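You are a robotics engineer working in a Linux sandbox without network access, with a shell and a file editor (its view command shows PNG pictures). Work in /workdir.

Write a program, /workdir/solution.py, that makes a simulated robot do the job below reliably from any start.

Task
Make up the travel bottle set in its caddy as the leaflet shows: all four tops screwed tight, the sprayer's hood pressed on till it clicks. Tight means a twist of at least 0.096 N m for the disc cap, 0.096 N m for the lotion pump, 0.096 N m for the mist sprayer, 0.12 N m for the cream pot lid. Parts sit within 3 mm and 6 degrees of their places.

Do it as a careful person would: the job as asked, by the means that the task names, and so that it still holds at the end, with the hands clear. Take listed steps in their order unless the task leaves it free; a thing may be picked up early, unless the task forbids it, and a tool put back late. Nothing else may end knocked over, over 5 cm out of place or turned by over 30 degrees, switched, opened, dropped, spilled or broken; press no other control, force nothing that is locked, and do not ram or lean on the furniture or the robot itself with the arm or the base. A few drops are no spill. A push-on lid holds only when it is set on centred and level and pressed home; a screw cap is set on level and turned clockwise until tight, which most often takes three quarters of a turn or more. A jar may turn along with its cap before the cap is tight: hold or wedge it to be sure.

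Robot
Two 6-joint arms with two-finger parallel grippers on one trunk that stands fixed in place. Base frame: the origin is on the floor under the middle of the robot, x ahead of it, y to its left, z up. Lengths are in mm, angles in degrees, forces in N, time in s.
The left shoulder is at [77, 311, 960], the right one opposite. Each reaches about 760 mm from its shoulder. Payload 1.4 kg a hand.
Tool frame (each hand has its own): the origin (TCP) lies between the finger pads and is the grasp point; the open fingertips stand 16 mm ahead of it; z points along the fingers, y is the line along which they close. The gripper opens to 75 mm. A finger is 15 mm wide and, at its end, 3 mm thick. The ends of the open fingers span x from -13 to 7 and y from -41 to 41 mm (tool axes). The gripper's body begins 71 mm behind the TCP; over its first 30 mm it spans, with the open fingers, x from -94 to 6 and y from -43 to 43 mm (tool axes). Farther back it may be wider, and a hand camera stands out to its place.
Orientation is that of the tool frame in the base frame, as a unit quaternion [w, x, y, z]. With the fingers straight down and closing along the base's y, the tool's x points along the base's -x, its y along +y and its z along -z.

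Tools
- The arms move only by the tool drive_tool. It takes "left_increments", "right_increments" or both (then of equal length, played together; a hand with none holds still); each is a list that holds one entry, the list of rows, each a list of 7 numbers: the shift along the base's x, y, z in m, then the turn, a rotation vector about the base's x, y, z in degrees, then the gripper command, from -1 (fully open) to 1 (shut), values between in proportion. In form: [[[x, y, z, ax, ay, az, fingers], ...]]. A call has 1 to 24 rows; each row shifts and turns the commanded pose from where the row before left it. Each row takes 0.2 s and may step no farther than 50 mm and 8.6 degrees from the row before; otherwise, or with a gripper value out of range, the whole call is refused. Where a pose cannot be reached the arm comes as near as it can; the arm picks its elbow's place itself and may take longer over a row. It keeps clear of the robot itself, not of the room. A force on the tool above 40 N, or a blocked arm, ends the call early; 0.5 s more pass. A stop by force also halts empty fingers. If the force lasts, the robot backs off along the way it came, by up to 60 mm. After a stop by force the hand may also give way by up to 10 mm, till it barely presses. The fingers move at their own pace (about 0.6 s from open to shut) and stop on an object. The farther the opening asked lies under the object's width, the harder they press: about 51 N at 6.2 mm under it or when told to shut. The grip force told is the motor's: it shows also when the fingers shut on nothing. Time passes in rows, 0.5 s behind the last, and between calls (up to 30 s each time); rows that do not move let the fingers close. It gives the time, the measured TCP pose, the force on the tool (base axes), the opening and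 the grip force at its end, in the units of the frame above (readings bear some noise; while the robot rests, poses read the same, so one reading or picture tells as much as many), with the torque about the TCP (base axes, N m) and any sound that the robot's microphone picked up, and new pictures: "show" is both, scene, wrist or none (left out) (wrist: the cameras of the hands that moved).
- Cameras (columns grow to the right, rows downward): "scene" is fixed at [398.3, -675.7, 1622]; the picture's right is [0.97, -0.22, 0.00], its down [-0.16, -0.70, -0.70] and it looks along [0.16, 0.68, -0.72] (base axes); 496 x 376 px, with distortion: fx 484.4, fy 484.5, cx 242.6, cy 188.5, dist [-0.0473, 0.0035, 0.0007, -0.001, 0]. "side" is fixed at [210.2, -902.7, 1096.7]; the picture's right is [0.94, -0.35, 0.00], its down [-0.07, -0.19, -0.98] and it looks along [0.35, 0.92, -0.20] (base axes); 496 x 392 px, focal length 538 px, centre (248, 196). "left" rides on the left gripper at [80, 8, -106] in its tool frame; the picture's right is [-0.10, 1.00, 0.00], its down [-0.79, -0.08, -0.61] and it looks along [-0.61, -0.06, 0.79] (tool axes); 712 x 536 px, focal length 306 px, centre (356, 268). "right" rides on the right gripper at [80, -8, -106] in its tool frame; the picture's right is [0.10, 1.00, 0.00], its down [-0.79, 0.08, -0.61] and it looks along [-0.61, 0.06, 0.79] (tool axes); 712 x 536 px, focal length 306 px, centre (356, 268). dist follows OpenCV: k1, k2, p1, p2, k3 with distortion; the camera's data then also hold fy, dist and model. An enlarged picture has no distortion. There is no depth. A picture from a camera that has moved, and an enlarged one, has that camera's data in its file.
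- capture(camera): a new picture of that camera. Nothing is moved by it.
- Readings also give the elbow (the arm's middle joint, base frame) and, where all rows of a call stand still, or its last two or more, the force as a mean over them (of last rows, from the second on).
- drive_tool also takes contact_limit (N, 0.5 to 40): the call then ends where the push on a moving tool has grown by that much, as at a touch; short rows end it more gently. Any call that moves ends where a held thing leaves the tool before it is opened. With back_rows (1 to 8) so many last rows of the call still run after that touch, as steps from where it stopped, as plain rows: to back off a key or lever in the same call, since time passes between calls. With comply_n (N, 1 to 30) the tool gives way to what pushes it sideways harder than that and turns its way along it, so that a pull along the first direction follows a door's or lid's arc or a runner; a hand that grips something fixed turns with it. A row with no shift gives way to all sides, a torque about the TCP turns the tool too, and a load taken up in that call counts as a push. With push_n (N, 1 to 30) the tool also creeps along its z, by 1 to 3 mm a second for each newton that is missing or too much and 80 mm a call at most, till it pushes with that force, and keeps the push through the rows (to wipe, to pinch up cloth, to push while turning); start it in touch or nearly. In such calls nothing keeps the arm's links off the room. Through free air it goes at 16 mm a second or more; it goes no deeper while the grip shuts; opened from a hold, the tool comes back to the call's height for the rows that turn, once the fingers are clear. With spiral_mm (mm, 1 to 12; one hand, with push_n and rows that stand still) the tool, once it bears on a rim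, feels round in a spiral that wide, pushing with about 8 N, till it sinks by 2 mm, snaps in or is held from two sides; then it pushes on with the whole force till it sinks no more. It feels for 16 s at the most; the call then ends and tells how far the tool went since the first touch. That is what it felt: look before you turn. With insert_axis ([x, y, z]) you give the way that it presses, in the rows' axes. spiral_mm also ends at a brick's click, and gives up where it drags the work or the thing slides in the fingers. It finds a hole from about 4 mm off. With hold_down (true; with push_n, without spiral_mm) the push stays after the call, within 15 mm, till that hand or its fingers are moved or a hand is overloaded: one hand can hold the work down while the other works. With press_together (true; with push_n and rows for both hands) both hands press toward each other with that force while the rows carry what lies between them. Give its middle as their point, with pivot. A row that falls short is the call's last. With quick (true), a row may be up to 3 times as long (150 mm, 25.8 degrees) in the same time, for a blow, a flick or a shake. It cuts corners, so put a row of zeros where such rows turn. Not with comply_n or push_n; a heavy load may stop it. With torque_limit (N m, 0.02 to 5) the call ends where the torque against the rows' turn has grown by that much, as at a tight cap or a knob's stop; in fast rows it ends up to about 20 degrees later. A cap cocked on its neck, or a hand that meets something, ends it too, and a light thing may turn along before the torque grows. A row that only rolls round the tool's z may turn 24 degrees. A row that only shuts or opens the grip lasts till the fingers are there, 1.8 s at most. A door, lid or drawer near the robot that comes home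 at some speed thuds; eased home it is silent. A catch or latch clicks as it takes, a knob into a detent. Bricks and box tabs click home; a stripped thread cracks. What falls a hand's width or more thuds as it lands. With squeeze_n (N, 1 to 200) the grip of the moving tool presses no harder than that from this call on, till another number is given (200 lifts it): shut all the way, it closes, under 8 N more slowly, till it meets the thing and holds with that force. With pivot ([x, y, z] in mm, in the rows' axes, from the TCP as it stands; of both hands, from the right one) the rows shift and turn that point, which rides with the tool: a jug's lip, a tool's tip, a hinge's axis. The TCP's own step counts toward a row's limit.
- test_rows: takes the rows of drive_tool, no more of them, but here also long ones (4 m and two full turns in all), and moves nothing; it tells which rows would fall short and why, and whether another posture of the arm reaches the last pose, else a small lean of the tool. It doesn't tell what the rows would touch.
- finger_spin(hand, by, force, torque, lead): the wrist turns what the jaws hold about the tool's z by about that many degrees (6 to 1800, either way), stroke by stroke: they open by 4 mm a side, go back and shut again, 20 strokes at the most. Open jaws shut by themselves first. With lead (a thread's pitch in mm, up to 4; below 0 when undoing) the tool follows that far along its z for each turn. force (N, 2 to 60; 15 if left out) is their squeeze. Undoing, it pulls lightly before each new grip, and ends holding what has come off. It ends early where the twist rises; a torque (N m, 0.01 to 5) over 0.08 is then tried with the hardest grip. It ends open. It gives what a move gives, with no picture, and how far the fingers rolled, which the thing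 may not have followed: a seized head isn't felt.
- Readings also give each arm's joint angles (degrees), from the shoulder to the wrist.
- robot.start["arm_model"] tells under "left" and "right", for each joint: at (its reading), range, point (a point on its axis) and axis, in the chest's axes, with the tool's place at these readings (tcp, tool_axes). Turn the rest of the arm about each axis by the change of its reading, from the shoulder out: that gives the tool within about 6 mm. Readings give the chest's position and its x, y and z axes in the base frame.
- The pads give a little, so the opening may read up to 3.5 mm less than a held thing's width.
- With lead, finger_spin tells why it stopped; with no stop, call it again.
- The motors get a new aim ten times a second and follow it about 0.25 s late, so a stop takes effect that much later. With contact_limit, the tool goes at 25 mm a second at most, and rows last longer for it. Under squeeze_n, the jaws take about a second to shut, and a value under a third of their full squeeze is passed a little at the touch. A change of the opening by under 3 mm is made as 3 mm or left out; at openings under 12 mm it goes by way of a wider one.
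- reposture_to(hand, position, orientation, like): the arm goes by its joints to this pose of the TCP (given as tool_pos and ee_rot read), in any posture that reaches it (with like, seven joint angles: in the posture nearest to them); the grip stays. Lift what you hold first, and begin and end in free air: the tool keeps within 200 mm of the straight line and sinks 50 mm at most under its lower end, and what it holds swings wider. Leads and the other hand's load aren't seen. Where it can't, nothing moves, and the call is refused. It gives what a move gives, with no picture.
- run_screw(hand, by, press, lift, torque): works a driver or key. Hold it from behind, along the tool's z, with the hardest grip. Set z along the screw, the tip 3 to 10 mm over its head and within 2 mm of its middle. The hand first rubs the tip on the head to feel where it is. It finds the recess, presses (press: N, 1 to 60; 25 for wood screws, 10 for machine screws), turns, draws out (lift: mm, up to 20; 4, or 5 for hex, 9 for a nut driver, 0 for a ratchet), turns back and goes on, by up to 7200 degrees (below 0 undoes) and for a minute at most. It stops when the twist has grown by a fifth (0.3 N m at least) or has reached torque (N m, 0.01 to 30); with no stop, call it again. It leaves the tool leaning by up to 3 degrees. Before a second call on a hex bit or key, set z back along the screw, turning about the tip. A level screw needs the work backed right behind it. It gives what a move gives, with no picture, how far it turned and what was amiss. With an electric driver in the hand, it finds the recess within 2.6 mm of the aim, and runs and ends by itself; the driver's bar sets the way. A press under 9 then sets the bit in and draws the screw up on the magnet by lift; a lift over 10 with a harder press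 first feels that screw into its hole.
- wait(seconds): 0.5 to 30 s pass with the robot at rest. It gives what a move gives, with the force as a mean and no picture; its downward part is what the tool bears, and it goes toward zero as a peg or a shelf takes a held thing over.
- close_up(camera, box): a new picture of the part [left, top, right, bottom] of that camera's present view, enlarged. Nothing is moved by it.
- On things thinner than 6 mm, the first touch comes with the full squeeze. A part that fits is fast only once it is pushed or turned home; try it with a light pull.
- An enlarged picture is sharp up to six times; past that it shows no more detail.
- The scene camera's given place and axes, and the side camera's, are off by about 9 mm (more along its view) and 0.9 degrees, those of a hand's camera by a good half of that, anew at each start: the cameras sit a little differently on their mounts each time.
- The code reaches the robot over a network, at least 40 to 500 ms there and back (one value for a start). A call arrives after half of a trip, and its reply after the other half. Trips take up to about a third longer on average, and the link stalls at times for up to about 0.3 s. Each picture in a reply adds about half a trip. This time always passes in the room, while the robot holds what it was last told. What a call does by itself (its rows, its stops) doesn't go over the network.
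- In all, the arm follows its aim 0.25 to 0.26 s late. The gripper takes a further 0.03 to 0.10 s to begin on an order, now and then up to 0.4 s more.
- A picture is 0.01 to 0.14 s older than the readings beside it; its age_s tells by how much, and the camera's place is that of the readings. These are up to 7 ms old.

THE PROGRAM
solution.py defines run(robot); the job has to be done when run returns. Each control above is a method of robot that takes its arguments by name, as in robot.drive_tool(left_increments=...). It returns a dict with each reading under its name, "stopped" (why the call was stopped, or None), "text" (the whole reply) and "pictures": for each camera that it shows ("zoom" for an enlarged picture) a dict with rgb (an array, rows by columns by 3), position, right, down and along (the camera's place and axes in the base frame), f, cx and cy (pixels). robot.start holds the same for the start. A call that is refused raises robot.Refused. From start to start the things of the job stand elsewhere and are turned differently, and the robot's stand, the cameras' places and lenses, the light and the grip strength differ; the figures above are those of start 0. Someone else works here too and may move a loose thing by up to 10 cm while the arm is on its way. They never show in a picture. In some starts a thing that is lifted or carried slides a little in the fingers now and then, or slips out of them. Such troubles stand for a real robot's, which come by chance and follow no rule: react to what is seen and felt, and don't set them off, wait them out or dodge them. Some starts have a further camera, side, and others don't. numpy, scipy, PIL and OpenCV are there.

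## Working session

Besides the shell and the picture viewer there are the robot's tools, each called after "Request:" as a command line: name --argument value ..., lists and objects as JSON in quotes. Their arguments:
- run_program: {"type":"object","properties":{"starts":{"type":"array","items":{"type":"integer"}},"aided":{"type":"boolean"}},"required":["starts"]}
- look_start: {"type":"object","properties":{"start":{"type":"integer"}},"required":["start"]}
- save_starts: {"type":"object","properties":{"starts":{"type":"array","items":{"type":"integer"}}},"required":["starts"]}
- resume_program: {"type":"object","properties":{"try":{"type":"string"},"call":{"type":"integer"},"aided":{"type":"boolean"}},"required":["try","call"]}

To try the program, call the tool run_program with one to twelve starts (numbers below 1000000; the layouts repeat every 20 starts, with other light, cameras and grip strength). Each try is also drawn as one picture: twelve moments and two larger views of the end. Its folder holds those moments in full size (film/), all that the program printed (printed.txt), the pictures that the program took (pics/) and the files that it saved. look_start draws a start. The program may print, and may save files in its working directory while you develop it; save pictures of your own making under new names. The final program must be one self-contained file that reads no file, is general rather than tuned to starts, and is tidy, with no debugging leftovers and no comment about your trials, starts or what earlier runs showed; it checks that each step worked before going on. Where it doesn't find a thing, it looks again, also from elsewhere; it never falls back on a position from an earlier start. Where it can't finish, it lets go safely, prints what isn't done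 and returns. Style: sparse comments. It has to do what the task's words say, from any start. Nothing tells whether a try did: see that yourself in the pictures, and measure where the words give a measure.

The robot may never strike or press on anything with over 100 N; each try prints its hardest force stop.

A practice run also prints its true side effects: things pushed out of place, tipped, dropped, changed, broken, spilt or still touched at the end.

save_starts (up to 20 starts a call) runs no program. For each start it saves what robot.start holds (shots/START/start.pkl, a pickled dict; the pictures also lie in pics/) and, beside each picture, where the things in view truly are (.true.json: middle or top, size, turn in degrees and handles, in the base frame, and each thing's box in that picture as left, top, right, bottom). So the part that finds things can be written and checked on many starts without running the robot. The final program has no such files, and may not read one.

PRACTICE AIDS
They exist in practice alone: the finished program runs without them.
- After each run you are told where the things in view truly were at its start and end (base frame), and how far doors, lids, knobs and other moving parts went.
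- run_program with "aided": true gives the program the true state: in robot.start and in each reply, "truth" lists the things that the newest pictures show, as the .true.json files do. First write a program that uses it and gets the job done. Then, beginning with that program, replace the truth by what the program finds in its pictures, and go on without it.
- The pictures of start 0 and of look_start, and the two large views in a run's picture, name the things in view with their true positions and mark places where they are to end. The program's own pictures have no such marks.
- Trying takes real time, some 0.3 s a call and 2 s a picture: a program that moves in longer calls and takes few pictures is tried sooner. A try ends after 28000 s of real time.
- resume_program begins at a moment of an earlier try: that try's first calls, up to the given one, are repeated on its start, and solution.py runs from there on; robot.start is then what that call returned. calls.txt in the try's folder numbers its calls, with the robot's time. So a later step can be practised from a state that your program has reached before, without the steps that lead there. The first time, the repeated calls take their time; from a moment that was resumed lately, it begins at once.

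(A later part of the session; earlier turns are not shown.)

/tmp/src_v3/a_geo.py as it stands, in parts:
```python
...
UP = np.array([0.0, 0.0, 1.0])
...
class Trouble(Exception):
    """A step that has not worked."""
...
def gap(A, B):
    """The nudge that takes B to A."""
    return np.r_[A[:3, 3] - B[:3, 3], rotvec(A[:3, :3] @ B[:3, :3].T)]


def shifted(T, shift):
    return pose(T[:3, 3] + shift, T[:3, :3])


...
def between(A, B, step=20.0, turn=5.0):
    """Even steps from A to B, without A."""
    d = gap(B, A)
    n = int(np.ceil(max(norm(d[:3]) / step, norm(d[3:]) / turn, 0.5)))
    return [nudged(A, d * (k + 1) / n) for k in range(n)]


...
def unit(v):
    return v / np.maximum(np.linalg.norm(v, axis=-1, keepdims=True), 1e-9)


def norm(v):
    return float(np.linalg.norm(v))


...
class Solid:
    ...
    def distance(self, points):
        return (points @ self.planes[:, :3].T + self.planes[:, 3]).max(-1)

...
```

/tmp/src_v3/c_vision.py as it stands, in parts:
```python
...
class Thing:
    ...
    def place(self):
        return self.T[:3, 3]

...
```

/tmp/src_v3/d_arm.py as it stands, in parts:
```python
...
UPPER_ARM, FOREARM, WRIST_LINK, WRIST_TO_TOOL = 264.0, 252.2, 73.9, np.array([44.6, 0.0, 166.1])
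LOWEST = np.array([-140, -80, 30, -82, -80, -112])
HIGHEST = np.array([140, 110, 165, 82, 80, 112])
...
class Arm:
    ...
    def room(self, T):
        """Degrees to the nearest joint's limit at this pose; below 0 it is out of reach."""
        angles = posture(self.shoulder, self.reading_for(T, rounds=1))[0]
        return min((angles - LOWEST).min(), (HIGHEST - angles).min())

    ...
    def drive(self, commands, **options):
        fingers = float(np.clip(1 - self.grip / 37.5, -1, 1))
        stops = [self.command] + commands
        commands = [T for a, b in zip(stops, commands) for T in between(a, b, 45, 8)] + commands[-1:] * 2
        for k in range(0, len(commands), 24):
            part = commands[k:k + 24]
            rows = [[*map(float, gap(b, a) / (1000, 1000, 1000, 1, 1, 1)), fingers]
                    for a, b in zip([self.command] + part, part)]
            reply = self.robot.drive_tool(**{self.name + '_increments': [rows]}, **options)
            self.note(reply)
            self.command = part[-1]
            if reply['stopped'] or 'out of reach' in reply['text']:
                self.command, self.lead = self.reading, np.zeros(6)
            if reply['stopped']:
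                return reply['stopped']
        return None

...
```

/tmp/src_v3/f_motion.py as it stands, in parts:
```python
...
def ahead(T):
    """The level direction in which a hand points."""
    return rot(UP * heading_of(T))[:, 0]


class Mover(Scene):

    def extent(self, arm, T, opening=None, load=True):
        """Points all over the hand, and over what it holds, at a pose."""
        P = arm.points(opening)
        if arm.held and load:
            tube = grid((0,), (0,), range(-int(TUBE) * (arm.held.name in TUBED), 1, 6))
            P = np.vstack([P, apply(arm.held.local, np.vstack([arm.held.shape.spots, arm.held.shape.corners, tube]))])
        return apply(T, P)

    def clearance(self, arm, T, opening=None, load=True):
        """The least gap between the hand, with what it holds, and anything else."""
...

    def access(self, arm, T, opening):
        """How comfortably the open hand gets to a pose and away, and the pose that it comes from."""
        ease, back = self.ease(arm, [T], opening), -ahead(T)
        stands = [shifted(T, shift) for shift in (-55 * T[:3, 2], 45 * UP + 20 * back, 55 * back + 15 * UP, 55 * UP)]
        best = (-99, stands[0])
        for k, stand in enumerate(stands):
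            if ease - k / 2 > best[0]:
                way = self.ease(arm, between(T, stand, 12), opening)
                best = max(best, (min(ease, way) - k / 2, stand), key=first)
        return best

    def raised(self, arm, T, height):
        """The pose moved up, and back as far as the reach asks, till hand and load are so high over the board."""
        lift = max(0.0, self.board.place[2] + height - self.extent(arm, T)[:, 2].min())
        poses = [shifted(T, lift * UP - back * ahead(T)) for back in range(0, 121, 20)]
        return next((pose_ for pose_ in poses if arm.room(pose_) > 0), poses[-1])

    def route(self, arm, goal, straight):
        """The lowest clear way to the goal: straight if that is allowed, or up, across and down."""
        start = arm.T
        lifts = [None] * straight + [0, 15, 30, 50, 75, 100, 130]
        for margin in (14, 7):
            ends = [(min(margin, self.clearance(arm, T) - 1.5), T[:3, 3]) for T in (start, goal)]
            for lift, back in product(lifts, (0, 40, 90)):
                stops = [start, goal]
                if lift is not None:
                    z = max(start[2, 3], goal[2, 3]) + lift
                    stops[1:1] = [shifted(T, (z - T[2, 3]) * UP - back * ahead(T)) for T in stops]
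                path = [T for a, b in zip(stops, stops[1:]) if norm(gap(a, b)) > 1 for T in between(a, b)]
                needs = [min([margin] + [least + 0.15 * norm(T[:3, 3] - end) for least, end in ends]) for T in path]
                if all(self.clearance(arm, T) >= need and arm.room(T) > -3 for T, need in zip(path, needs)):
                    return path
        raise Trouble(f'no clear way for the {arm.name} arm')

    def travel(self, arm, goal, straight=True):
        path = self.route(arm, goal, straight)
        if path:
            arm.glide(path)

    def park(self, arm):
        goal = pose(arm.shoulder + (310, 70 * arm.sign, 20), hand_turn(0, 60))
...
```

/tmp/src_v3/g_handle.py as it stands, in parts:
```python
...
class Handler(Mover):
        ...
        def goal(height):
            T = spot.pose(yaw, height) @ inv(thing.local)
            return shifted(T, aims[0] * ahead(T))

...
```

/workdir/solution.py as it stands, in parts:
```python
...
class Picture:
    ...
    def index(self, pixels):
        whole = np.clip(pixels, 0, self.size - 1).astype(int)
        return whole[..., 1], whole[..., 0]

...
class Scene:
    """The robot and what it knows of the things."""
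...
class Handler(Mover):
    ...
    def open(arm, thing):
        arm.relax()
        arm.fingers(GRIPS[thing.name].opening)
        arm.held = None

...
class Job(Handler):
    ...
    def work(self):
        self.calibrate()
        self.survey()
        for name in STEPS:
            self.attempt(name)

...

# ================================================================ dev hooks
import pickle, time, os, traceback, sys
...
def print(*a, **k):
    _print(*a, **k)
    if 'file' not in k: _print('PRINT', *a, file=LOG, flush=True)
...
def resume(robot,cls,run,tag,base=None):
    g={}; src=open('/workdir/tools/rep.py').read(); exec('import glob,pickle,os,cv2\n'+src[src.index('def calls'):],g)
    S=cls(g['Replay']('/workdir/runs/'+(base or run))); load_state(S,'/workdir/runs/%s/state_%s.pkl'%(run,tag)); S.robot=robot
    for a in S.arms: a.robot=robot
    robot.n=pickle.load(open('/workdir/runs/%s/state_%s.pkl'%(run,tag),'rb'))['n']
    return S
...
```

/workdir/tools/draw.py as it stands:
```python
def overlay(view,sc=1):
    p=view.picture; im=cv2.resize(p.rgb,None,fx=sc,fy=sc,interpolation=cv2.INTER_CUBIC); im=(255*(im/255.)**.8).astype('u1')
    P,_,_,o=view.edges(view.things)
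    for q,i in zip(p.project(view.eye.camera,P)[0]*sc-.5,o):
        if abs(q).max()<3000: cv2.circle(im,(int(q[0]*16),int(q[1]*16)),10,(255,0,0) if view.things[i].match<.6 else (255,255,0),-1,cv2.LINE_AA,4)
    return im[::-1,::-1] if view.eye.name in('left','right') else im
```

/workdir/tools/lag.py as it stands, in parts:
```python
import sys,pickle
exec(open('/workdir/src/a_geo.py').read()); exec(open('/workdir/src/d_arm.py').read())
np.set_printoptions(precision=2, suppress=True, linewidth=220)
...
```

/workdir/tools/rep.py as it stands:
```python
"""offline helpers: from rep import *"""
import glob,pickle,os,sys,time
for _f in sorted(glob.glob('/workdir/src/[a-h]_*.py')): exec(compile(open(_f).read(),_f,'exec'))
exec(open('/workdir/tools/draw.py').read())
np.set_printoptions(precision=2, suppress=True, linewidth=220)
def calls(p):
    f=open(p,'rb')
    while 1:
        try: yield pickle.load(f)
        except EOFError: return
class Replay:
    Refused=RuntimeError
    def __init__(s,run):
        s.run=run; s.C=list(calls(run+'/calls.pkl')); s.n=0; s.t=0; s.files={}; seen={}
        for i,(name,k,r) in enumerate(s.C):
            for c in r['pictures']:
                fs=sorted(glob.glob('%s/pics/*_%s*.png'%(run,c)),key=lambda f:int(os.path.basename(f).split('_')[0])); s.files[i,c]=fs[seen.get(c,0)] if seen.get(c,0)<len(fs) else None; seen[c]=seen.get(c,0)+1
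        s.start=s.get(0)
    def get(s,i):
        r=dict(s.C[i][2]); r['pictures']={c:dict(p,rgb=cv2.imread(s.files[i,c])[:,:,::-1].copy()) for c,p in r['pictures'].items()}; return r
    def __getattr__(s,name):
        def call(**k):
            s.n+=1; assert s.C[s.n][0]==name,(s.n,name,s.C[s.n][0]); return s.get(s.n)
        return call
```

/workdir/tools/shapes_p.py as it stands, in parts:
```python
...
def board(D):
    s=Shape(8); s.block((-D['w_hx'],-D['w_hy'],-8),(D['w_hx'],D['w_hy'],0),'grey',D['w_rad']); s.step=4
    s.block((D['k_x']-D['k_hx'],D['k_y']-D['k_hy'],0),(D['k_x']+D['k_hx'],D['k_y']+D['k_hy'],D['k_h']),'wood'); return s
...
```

```bash
cd /workdir && cat > tools/dump.py <<'E'
"""replay a run with its own solution.py, dumping the state before each look"""
import sys,os,pickle,glob,cv2
run='/workdir/runs/'+sys.argv[1]
src=open(run+'/solution.py').read(); src=src[:src.index('# ================================================================ dev hooks')]
exec(src)
s=open('/workdir/tools/rep.py').read(); exec(s[s.index('def calls'):])
say=save_state=lambda *a:None
OUT=open(run+'/looks.pkl','wb')
_look=Scene.look
def look(S,arm,*things):
    pickle.dump(dict(n=S.robot.n,arm=arm.name,named=[t.name for t in things],things={t.name:(t.local,t.parent and t.parent.name,t.slack,t.rest,t.depth) for t in S.things},
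        arms={a.name:{k:(v if k!='held' else v and v.name) for k,v in vars(a).items() if k not in('robot','reply')} for a in S.arms},done=S.done,holes={t.name:h.offset for t,h in S.holes.items()}),OUT); OUT.flush()
    return _look(S,arm,*things)
Scene.look=look
R=Replay(run)
try: run_=Job(R); run_.work()
except Exception as e: print(sys.argv[1],'ended',R.n,len(R.C),repr(e)[:100])
E
export OMP_NUM_THREADS=1 OPENBLAS_NUM_THREADS=1; nohup sh -c "printf '%s\n' 0 5 8 6 2 1 | xargs -P2 -I{} python tools/dump.py 021_start{}" > /tmp/dump.log 2>&1 &
cd /workdir; python - <<'E'
import sys; sys.path.insert(0,'tools')
from rep import *
for s in (0,1,2,5,6,8):
    C=list(calls('runs/021_start%d/calls.pkl'%s))
    for i,(n,k,r) in enumerate(C):
        if 'out of reach' in r['text']:
            a='left' if 'left_increments' in k else 'right'
            l=[x for x in r['text'].split('\n') if 'out of reach' in x][0]
            print(s,i,a,len(k[a+'_increments'][0]),l[48:260]); 
            j=i-1
            while a+'_tool_pos' not in C[j][2]: j-=1
            p=np.array(C[j][2][a+'_tool_pos'])+np.cumsum(np.array(k[a+'_increments'][0])[:,:3],0)*1000
            print('   from',C[j][2][a+'_tool_pos'],'path',p[::3].round().tolist(),'end',r[a+'_tool_pos'],r[a+'_joint angles'])
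E
```

```text
1 211 left 4  arm can: row 2 (row 2: the arm can't take that pose from this posture; short by 10.0 mm and 1.0 degrees)
   from [654.6, 199.3, 856.4] path [[655.0, 199.0, 853.0], [662.0, 198.0, 867.0]] end [653.2, 200.9, 850.8] [18.5, 72.1, 0.0, 28.1, 56.4, 137.3, 68.3]
6 673 left 24  arm can: row 5 (row 5: the arm would meet the robot's body; short by 14.0 mm and 1.0 degrees)
   from [342.7, 352.1, 996.9] path [[323.0, 353.0, 1000.0], [267.0, 355.0, 999.0], [277.0, 317.0, 998.0], [313.0, 264.0, 995.0], [348.0, 214.0, 990.0], [383.0, 167.0, 986.0], [418.0, 120.0, 982.0], [454.0, 74.0, 979.0]] end [264.5, 354.9, 1004.0] [-33.0, -66.0, 0.0, 151.7, 31.6, 62.5, -17.1]
8 859 right 24 e arm can: row 4 (row 4: the arm would meet the robot's body; short by 18.0 mm and 0.0 degrees)
   from [332.0, -348.2, 994.4] path [[312.0, -348.0, 993.0], [257.0, -347.0, 993.0], [275.0, -323.0, 990.0], [327.0, -287.0, 990.0], [377.0, -253.0, 988.0], [427.0, -220.0, 985.0], [476.0, -188.0, 982.0], [526.0, -155.0, 979.0]] end [278.0, -347.1, 995.5] [-22.3, -64.6, 0.0, 153.8, 26.4, 73.5, -11.1]
```

```bash
cd /workdir && grep -hE "TIGHT|landed (disc|pump|sprayer|lid)" runs/015*/log.txt runs/016*/log.txt | cut -c1-100; grep -E "stroke sprayer|height" runs/016_start0/log.txt | tail -20 | cut -c1-170; cat /tmp/dump.log; grep -h "TROUBLE" runs/01[5-9]*/log.txt runs/02*/log.txt | cut -c1-100 | sort | uniq -c; grep -hc PLAN runs/01[5-9]*/log.txt runs/02*/log.txt | paste -sd+ | bc
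```

```text
   landed disc -1.3
TIGHT disc True 735.0 height 76.6 caddy [643.51 121.01 747.27] 0.17413984035966432
   landed pump -0.3
TIGHT pump True 735.0 height 76.8 caddy [644.17 121.34 747.24] -0.591969120576169
   landed sprayer 14.3
   landed sprayer -0.8
TIGHT sprayer True 590.0 height 77.8 caddy [649.24 105.62 724.71] -1.4423780172028
   landed sprayer -0.7
TIGHT sprayer True 735.0 height 76.9 caddy [654.09  83.79 744.72] 0.4424415928371114
   landed sprayer -1.1
TIGHT sprayer True 737.5 height 76.9 caddy [627.3  114.56 778.5 ] -1.370576006525714
   landed sprayer 1.4
TIGHT sprayer True 735.0 height 76.9 caddy [647.14 107.27 767.93] -0.8651361760637136
   landed lid -8.3
   stroke sprayer 50.0 [0.   0.04 0.01] base 0.05 24.9 17.3
   total 50.0 height 82.6 yaw 2 caddy [649.41 105.19 724.71] -0.912807113162555
   stroke sprayer 92.5 [-0.01  0.02 -0.04  0.01 -0.04] base 0.05 24.9 38.5
   total 142.5 height 81.8 yaw -90 caddy [649.32 105.02 724.71] -0.8849936021737128
   stroke sprayer 92.5 [0.02 0.   0.   0.02 0.05] base 0.05 24.7 37.1
   total 235.0 height 81.1 yaw 177 caddy [649.33 104.39 724.71] -0.9640521450093357
   stroke sprayer 92.5 [0.02 0.02 0.   0.03 0.01] base 0.06 24.7 37.8
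   total 327.5 height 80.3 yaw 85 caddy [649.09 104.85 724.72] -0.8883865180950198
   stroke sprayer 92.5 [ 0.   -0.01  0.    0.02  0.01] base 0.06 24.9 38.2
   total 420.0 height 79.6 yaw -8 caddy [649.46 106.08 724.72] -0.7336373162019562
   stroke sprayer 92.5 [-0.02  0.02  0.   -0.01 -0.02] base 0.06 24.9 39.5
   total 512.5 height 78.7 yaw -100 caddy [649.16 105.1  724.72] -0.9587530357864282
   stroke sprayer 77.5 [0.05 0.07 0.14 0.14 0.19 0.18 0.18 0.11 0.18 0.24] base 0.07 24.9 37.6
TIGHT sprayer True 590.0 height 77.8 caddy [649.24 105.62 724.71] -1.4423780172028
Traceback (most recent call last):
  File "/workdir/tools/dump.py", line 8, in <module>
    OUT=open(run+'/looks.pkl','wb')
             ~~~^~~~~~~~~~~~~
TypeError: unsupported operand type(s) for +: 'function' and 'str'
Traceback (most recent call last):
  File "/workdir/tools/dump.py", line 8, in <module>
    OUT=open(run+'/looks.pkl','wb')
             ~~~^~~~~~~~~~~~~
TypeError: unsupported operand type(s) for +: 'function' and 'str'
Traceback (most recent call last):
  File "/workdir/tools/dump.py", line 8, in <module>
    OUT=open(run+'/looks.pkl','wb')
             ~~~^~~~~~~~~~~~~
TypeError: unsupported operand type(s) for +: 'function' and 'str'
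Traceback (most recent call last):
  File "/workdir/tools/dump.py", line 8, in <module>
    OUT=open(run+'/looks.pkl','wb')
             ~~~^~~~~~~~~~~~~
TypeError: unsupported operand type(s) for +: 'function' and 'str'
Traceback (most recent call last):
  File "/workdir/tools/dump.py", line 8, in <module>
    OUT=open(run+'/looks.pkl','wb')
             ~~~^~~~~~~~~~~~~
TypeError: unsupported operand type(s) for +: 'function' and 'str'
Traceback (most recent call last):
  File "/workdir/tools/dump.py", line 8, in <module>
    OUT=open(run+'/looks.pkl','wb')
             ~~~^~~~~~~~~~~~~
TypeError: unsupported operand type(s) for +: 'function' and 'str'
      1 TROUBLE blue the caddy is not where it was
      1 TROUBLE disc the disc is not where it was
      1 TROUBLE disc the left arm was stopped: stopped in row 3 (left hand): the force on the tool passed it
      1 TROUBLE hood the caddy is not where it was
      1 TROUBLE hood the sprayer is not where it was
      2 TROUBLE lid the caddy is not where it was
      2 TROUBLE lid the lid is not where it was
      1 TROUBLE pot the fingers did not close on the pot
      1 TROUBLE pot the left arm was stopped: stopped in row 4 (left hand): the held thing left the tool; th
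      1 TROUBLE pump no clear way for the left arm
      1 TROUBLE sprayer no clear way for the left armbash: bc: command not found
```

```bash
cd /workdir && sed -i "s/^run='/RUN='/; s/open(run+/open(RUN+/g; s/Replay(run)/Replay(RUN)/" tools/dump.py && export OMP_NUM_THREADS=1 OPENBLAS_NUM_THREADS=1; nohup sh -c "printf '%s\n' 0 5 8 6 2 1 | xargs -P2 -I{} python tools/dump.py 021_start{}" > /tmp/dump.log 2>&1 &
cd /workdir; ls runs/016_start0; cat runs/016_start0/printed.txt | tail -20 | cut -c1-300; sed -n '/landed sprayer -0.8/,/TIGHT sprayer/p' runs/016_start0/log.txt | sed 's/  */ /g' | cut -c1-220; grep -h "TROUBLE" runs/016*/log.txt | head -0; grep -B3 "TROUBLE.*caddy is not" runs/016*/log.txt | sed 's/  */ /g' | cut -c1-240
```

```text
calls.pkl
calls.txt
film
film.png
log.txt
ov
pics
printed.txt
solution.py
state_seated.pkl
state_sprayer.pkl
state_sprayer_on.pkl
~~~~~~~^^^^^^^^^^^^^
  File "solution.py", line 1391, in check_hold
    view = self.watch(arm, *things).freeze()
           ~~~~~~~~~~^^^^^^^^^^^^^^
  File "solution.py", line 1286, in watch
    raise Trouble(f'the {thing.name} is not where it was')
<run_path>.Trouble: the caddy is not where it was

 landed sprayer -0.8
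STATE sprayer_on call 288
 stroke sprayer 50.0 [0. 0.04 0.01] base 0.05 24.9 17.3
#295 t=430 look right innov [-0.12 -0.01 -0.53 -0.04 -0.15 0.08] board:0.95/21 caddy:0.85/503[ 1.2 -0.1 -0. 0. 0. -0.1] blue:1.00/103[ 0.5 -0.7 -0. -0. -0. -2.3] sprayer:0.89/187[ 0.4 -0.7 0. -0. -0.1 -2.4] 1.7s
 caddy est-true [ 0.4 0.3 -0.1] lean 0.1/0 yaw -0/-90.0 [748.0, 782.0]
 blue est-true [1.1 0.5 0.3] lean 0.0/0 yaw -2/-93.0 [754.0, 843.0]
 sprayer est-true [ 1.1 0.4 -0.6] lean 0.0/0 yaw 0/-108.0 [776.0, 873.0]
 share caddy 0.79 0.41 match 0.85
 share blue 0.85 0.06 match 1.00
 share sprayer 0.87 0.42 match 0.89
SWING left 50 -64 24
#300 t=446 look left innov [-0.36 0.16 0.38 0.01 -0.04 -0.04] board:1.00/35 sprayer:0.83/179[-1. -0.2 -0.1 0. 0. -0.1] 1.5s
 sprayer est-true [ 0.1 0.1 -0.7] lean 0.1/0 yaw 0/-108.0 [776.0, 873.0]
 share sprayer 0.97 0.43 match 0.83
#302 t=449 look left innov [-0.3 0.01 -0.21 -0.06 0.05 -0.02] board:0.96/24 sprayer:0.70/181[ 0.1 0.2 0.2 0. -0. -0.1] 2.0s
 sprayer est-true [ 0.2 0.3 -0.5] lean 0.1/0 yaw 0/-108.0 [776.0, 873.0]
 share sprayer 0.88 0.05 match 0.70
 total 50.0 height 82.6 yaw 2 caddy [649.41 105.19 724.71] -0.912807113162555
 stroke sprayer 92.5 [-0.01 0.02 -0.04 0.01 -0.04] base 0.05 24.9 38.5
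#318 t=473 look left innov [-0.23 0.27 -0.18 -0.01 0.03 -0.02] board:1.00/24 caddy:0.92/507[-0.1 -0.2 0. 0. 0. 0. ] sprayer:0.65/181[-0.1 -0.3 0. 0. -0. -0.1] 2.0s
 caddy est-true [-0.5 0.1 -0.1] lean 0.1/0 yaw -0/-90.0 [748.0, 782.0]
 sprayer est-true [ 0.1 -0. -0.3] lean 0.1/0 yaw -93/161.0 [776.0, 873.0]
 share caddy 0.93 0.29 match 0.92
 share sprayer 0.89 0.01 match 0.65
 total 142.5 height 81.8 yaw -90 caddy [649.32 105.02 724.71] -0.8849936021737128
 stroke sprayer 92.5 [0.02 0. 0. 0.02 0.05] base 0.05 24.7 37.1
#334 t=498 look left innov [-0.56 0.55 -0.09 0.12 0.11 -0.03] board:0.96/25 caddy:0.89/492[ 0. -0.6 0. 0. -0. -0.1] sprayer:0.64/177[-0.3 -0.4 0. -0. -0. 0.8] 1.3s
 caddy est-true [-0.5 -0.5 -0.1] lean 0.1/0 yaw -0/-90.0 [748.0, 782.0]
 sprayer est-true [-0.2 -0.5 -0. ] lean 0.1/0 yaw 176/70.0 [775.0, 872.0]
 share caddy 0.92 0.22 match 0.89
 share sprayer 0.91 0.09 match 0.64
 total 235.0 height 81.1 yaw 177 caddy [649.33 104.39 724.71] -0.9640521450093357
 stroke sprayer 92.5 [0.02 0.02 0. 0.03 0.01] base 0.06 24.7 37.8
#349 t=520 look left innov [-0.02 0.27 -0.34 -0.03 -0. -0.03] board:0.96/24 caddy:0.90/519[-0.2 0.5 0. 0. 0. 0.1] sprayer:0.71/178[ 0.2 0.5 -0.1 0. 0. -0.7] 1.5s
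 caddy est-true [ 0.2 -0.1 -0.1] lean 0.1/0 yaw -0/-90.0 [748.0, 782.0]
 sprayer est-true [-0. 0. -0.8] lean 0.1/0 yaw 83/-23.0 [774.0, 871.0]
 share caddy 0.94 0.29 match 0.90
 share sprayer 0.88 0.01 match 0.71
 total 327.5 height 80.3 yaw 85 caddy [649.09 104.85 724.72] -0.8883865180950198
 stroke sprayer 92.5 [ 0. -0.01 0. 0.02 0.01] base 0.06 24.9 38.2
#365 t=545 look left innov [-0.35 -0.43 -0.99 -0.06 0.06 -0.01] board:0.78/23 caddy:0.92/514[ 0.4 1.2 -0. -0. -0. 0.2] sprayer:0.66/185[ 0.3 1.2 0.1 -0. -0. -0.2] 1.5s
 caddy est-true [ 0.6 1.2 -0.1] lean 0.1/0 yaw -0/-90.0 [748.0, 782.0]
 sprayer est-true [ 0.3 1.3 -0.5] lean 0.1/0 yaw -10/-115.0 [773.0, 870.0]
 share caddy 0.94 0.29 match 0.92
 share sprayer 0.87 0.01 match 0.66
 total 420.0 height 79.6 yaw -8 caddy [649.46 106.08 724.72] -0.7336373162019562
 stroke sprayer 92.5 [-0.02 0.02 0. -0.01 -0.02] base 0.06 24.9 39.5
#381 t=569 look left innov [ 0.06 0.29 0.32 0.01 -0. -0.01] board:1.00/22 caddy:0.92/515[-0.3 -1. 0. 0. -0. -0.2] sprayer:0.68/183[-0.3 -1.2 -0.1 0. -0. 0.2] 1.6s
 caddy est-true [ 0.3 0.2 -0.1] lean 0.1/0 yaw -0/-91.0 [748.0, 782.0]
 sprayer est-true [-0. 0. -0.4] lean 0.1/0 yaw -102/153.0 [773.0, 870.0]
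 share caddy 0.94 0.33 match 0.92
 share sprayer 0.88 0.05 match 0.68
 total 512.5 height 78.7 yaw -100 caddy [649.16 105.1 724.72] -0.9587530357864282
 stroke sprayer 77.5 [0.05 0.07 0.14 0.14 0.19 0.18 0.18 0.11 0.18 0.24] base 0.07 24.9 37.6
#402 t=596 look left innov [ 0.01 -0.11 0.22 0.22 0.08 0.02] board:0.97/39 caddy:0.89/260[ 0.1 0.5 -0. -0. 0. -0.5] blue:0.93/112[-0.8 1.2 -0. -0.1 -0. 0.5] sprayer:0.82/181[-0.8 1.3 -0.2 -0.1 0. 0.5] 1.3s
 caddy est-true [ 0.4 -0.3 -0.1] lean 0.1/0 yaw -1/-91.0 [748.0, 782.0]
 blue est-true [ 0.2 -0.6 0.3] lean 0.0/0 yaw -2/-92.0 [754.0, 843.0]
 sprayer est-true [ 0.2 -0.7 -0.3] lean 0.0/0 yaw -179/81.0 [772.0, 869.0]
 share caddy 0.61 0.06 match 0.89
 share blue 0.92 0.01 match 0.93
 share sprayer 0.96 0.50 match 0.82
TIGHT sprayer True 590.0 height 77.8 caddy [649.24 105.62 724.71] -1.4423780172028
runs/016_start0/log.txt- hood est-true [ 6.2 1.4 20.9] lean 1.6/1 yaw 33/-148.0 [871.0, 897.0]
runs/016_start0/log.txt- sprayer est-true [2.9 0.6 0.7] lean 0.1/0 yaw -178/81.0 [772.0, 869.0]
runs/016_start0/log.txt- share caddy 0.28 0.52 match 0.49
runs/016_start0/log.txt:TROUBLE hood the caddy is not where it was
--
runs/016_start1/log.txt- caddy est-true [-1.3 -0.2 -0.1] lean 0.1/0 yaw -1/-91.0 [748.0, 782.0]
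runs/016_start1/log.txt- blue est-true [-0.9 -1.3 2.2] lean 0.3/0 yaw -1/-89.0 [785.0, 874.0]
runs/016_start1/log.txt- share caddy 0.82 0.53 match 0.36
runs/016_start1/log.txt:TROUBLE blue the caddy is not where it was
--
runs/016_start3/log.txt- pot est-true [ -0.8 -20.1 0.4] lean 0.0/0 yaw -2/-90.0 [754.0, 805.0]
runs/016_start3/log.txt- lid est-true [-0.1 -1.2 -0.2] lean 0.3/0 yaw 50/-40.0 [815.0, 832.0]
runs/016_start3/log.txt- share caddy 0.91 -0.04 match 0.36
runs/016_start3/log.txt:TROUBLE lid the caddy is not where it was
--
runs/016_start7/log.txt- pot est-true [ -1.4 -18.6 0.5] lean 0.0/0 yaw -1/-91.0 [754.0, 805.0]
runs/016_start7/log.txt- lid est-true [-0.6 0.6 -0.4] lean 0.6/1 yaw -5/-78.0 [815.0, 832.0]
runs/016_start7/log.txt- share caddy 0.71 0.26 match 0.34
runs/016_start7/log.txt:TROUBLE lid the caddy is not where it was
```

```bash
cd /workdir && python - <<'E'
import re
def sub(f,a,b,n=1):
    s=open(f).read(); assert s.count(a)>=1,(f,a); assert n==0 or s.count(a)==n,(f,a,s.count(a)); open(f,'w').write(s.replace(a,b))
f='src/d_arm.py'
sub(f,"LOWEST = np.array([-140, -80, 30, -82, -80, -112])","LOWEST = np.array([-140, -50, 36, -82, -80, -112])  # the elbow is kept well bent")
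sub(f,"""                self.command, self.lead = self.reading, np.zeros(6)
            if reply['stopped']:
                return reply['stopped']
""","""                self.command, self.lead = self.reading, np.zeros(6)
                return reply['stopped'] or 'out of reach'
""")
f='src/f_motion.py'
sub(f,'''class Mover(Scene):
''','''def inward(arm, T):
    """The level direction from a pose to the arm's shoulder."""
    return unit((arm.shoulder - T[:3, 3]) * (1, 1, 0))


def drawn_back(arm, T, distances):
    """The pose, then the pose drawn back along the hand and toward the shoulder by each distance."""
    return [T] + [shifted(T, far * way) for far in distances for way in (-ahead(T), inward(arm, T))]


class Mover(Scene):
''')
s=open(f).read()
a=s.index("    def access("); b=s.index("    def travel(")
s=s[:a]+'''    def access(self, arm, T, opening):
        """How comfortably the open hand gets to a pose and away, and the pose that it comes from."""
        ease, back = self.ease(arm, [T], opening), -ahead(T)
        shifts = -55 * T[:3, 2], 45 * UP + 20 * back, 55 * back + 15 * UP, 55 * UP, 50 * UP + 15 * inward(arm, T)
        best = (-99, shifted(T, shifts[0]))
        for k, shift in enumerate(shifts):
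            if ease - k / 2 > best[0]:
                way = self.ease(arm, between(T, shifted(T, shift), 12), opening)
                best = max(best, (min(ease, way) - k / 2, shifted(T, shift)), key=first)
        return best

    def raised(self, arm, T, height):
        """The pose moved up, and back as far as the reach asks, till hand and load are so high over the board."""
        lift = max(0.0, self.board.place[2] + height - self.extent(arm, T)[:, 2].min())
        return max(drawn_back(arm, shifted(T, lift * UP), range(20, 161, 20)), key=lambda P: min(arm.room(P), 3))

    def route(self, arm, goal, straight):
        """A short clear way to the goal: straight if that is allowed, or up, across and down."""
        stops, top = [arm.T, goal], max(arm.T[2, 3], goal[2, 3])
        ends = [(T[:3, 3], self.clearance(arm, T) - 1.5, arm.room(T) - 1) for T in stops]
        ways = [(0, (0, 1))] * straight
        for lift in (0, 15, 30, 50, 75, 100, 130):
            k = len(stops)
            for T in stops[:2]:
                stops += drawn_back(arm, shifted(T, (top + lift - T[2, 3]) * UP), (40, 90, 150))
            ways += [(1 + lift + 12 * (i + j), (0, k + i, k + 7 + j, 1)) for i in range(7) for j in range(7)]

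        @cache
        def leg(i, j, margin):
            """The steps from stop to stop, or None. Near its ends a way may be as cramped as they are."""
            path = between(stops[i], stops[j]) if norm(gap(stops[i], stops[j])) > 1 else []
            for T in path[::-3] + path:
                needs = np.min([(margin, 0)] + [np.add(least, 0.15 * norm(T[:3, 3] - end)) for end, *least in ends], 0)
                if self.clearance(arm, T) < needs[0] or arm.room(T) < needs[1]:
                    return None
            return path
        for margin, (_, way) in product((14, 7, 2), sorted(ways)):
            legs = list(zip(way, way[1:]))
            if all(leg(i, j, margin) is not None for i, j in legs[::2] + legs[1::2]):
                return [T for i, j in legs for T in leg(i, j, margin)]
        raise Trouble(f'no clear way for the {arm.name} arm')

'''+s[b:]
open(f,'w').write(s)
E
cat /tmp/dump.log; ls -la runs/021_start*/looks.pkl; cat tools/draw.py
```

```text
-rw-r--r-- 1 agent agent 243051 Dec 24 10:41 runs/021_start0/looks.pkl
-rw-r--r-- 1 agent agent 219805 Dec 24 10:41 runs/021_start5/looks.pkl
def overlay(view,sc=1):
    p=view.picture; im=cv2.resize(p.rgb,None,fx=sc,fy=sc,interpolation=cv2.INTER_CUBIC); im=(255*(im/255.)**.8).astype('u1')
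    P,_,_,o=view.edges(view.things)
    for q,i in zip(p.project(view.eye.camera,P)[0]*sc-.5,o):
        if abs(q).max()<3000: cv2.circle(im,(int(q[0]*16),int(q[1]*16)),10,(255,0,0) if view.things[i].match<.6 else (255,255,0),-1,cv2.LINE_AA,4)
    return im[::-1,::-1] if view.eye.name in('left','right') else im
```

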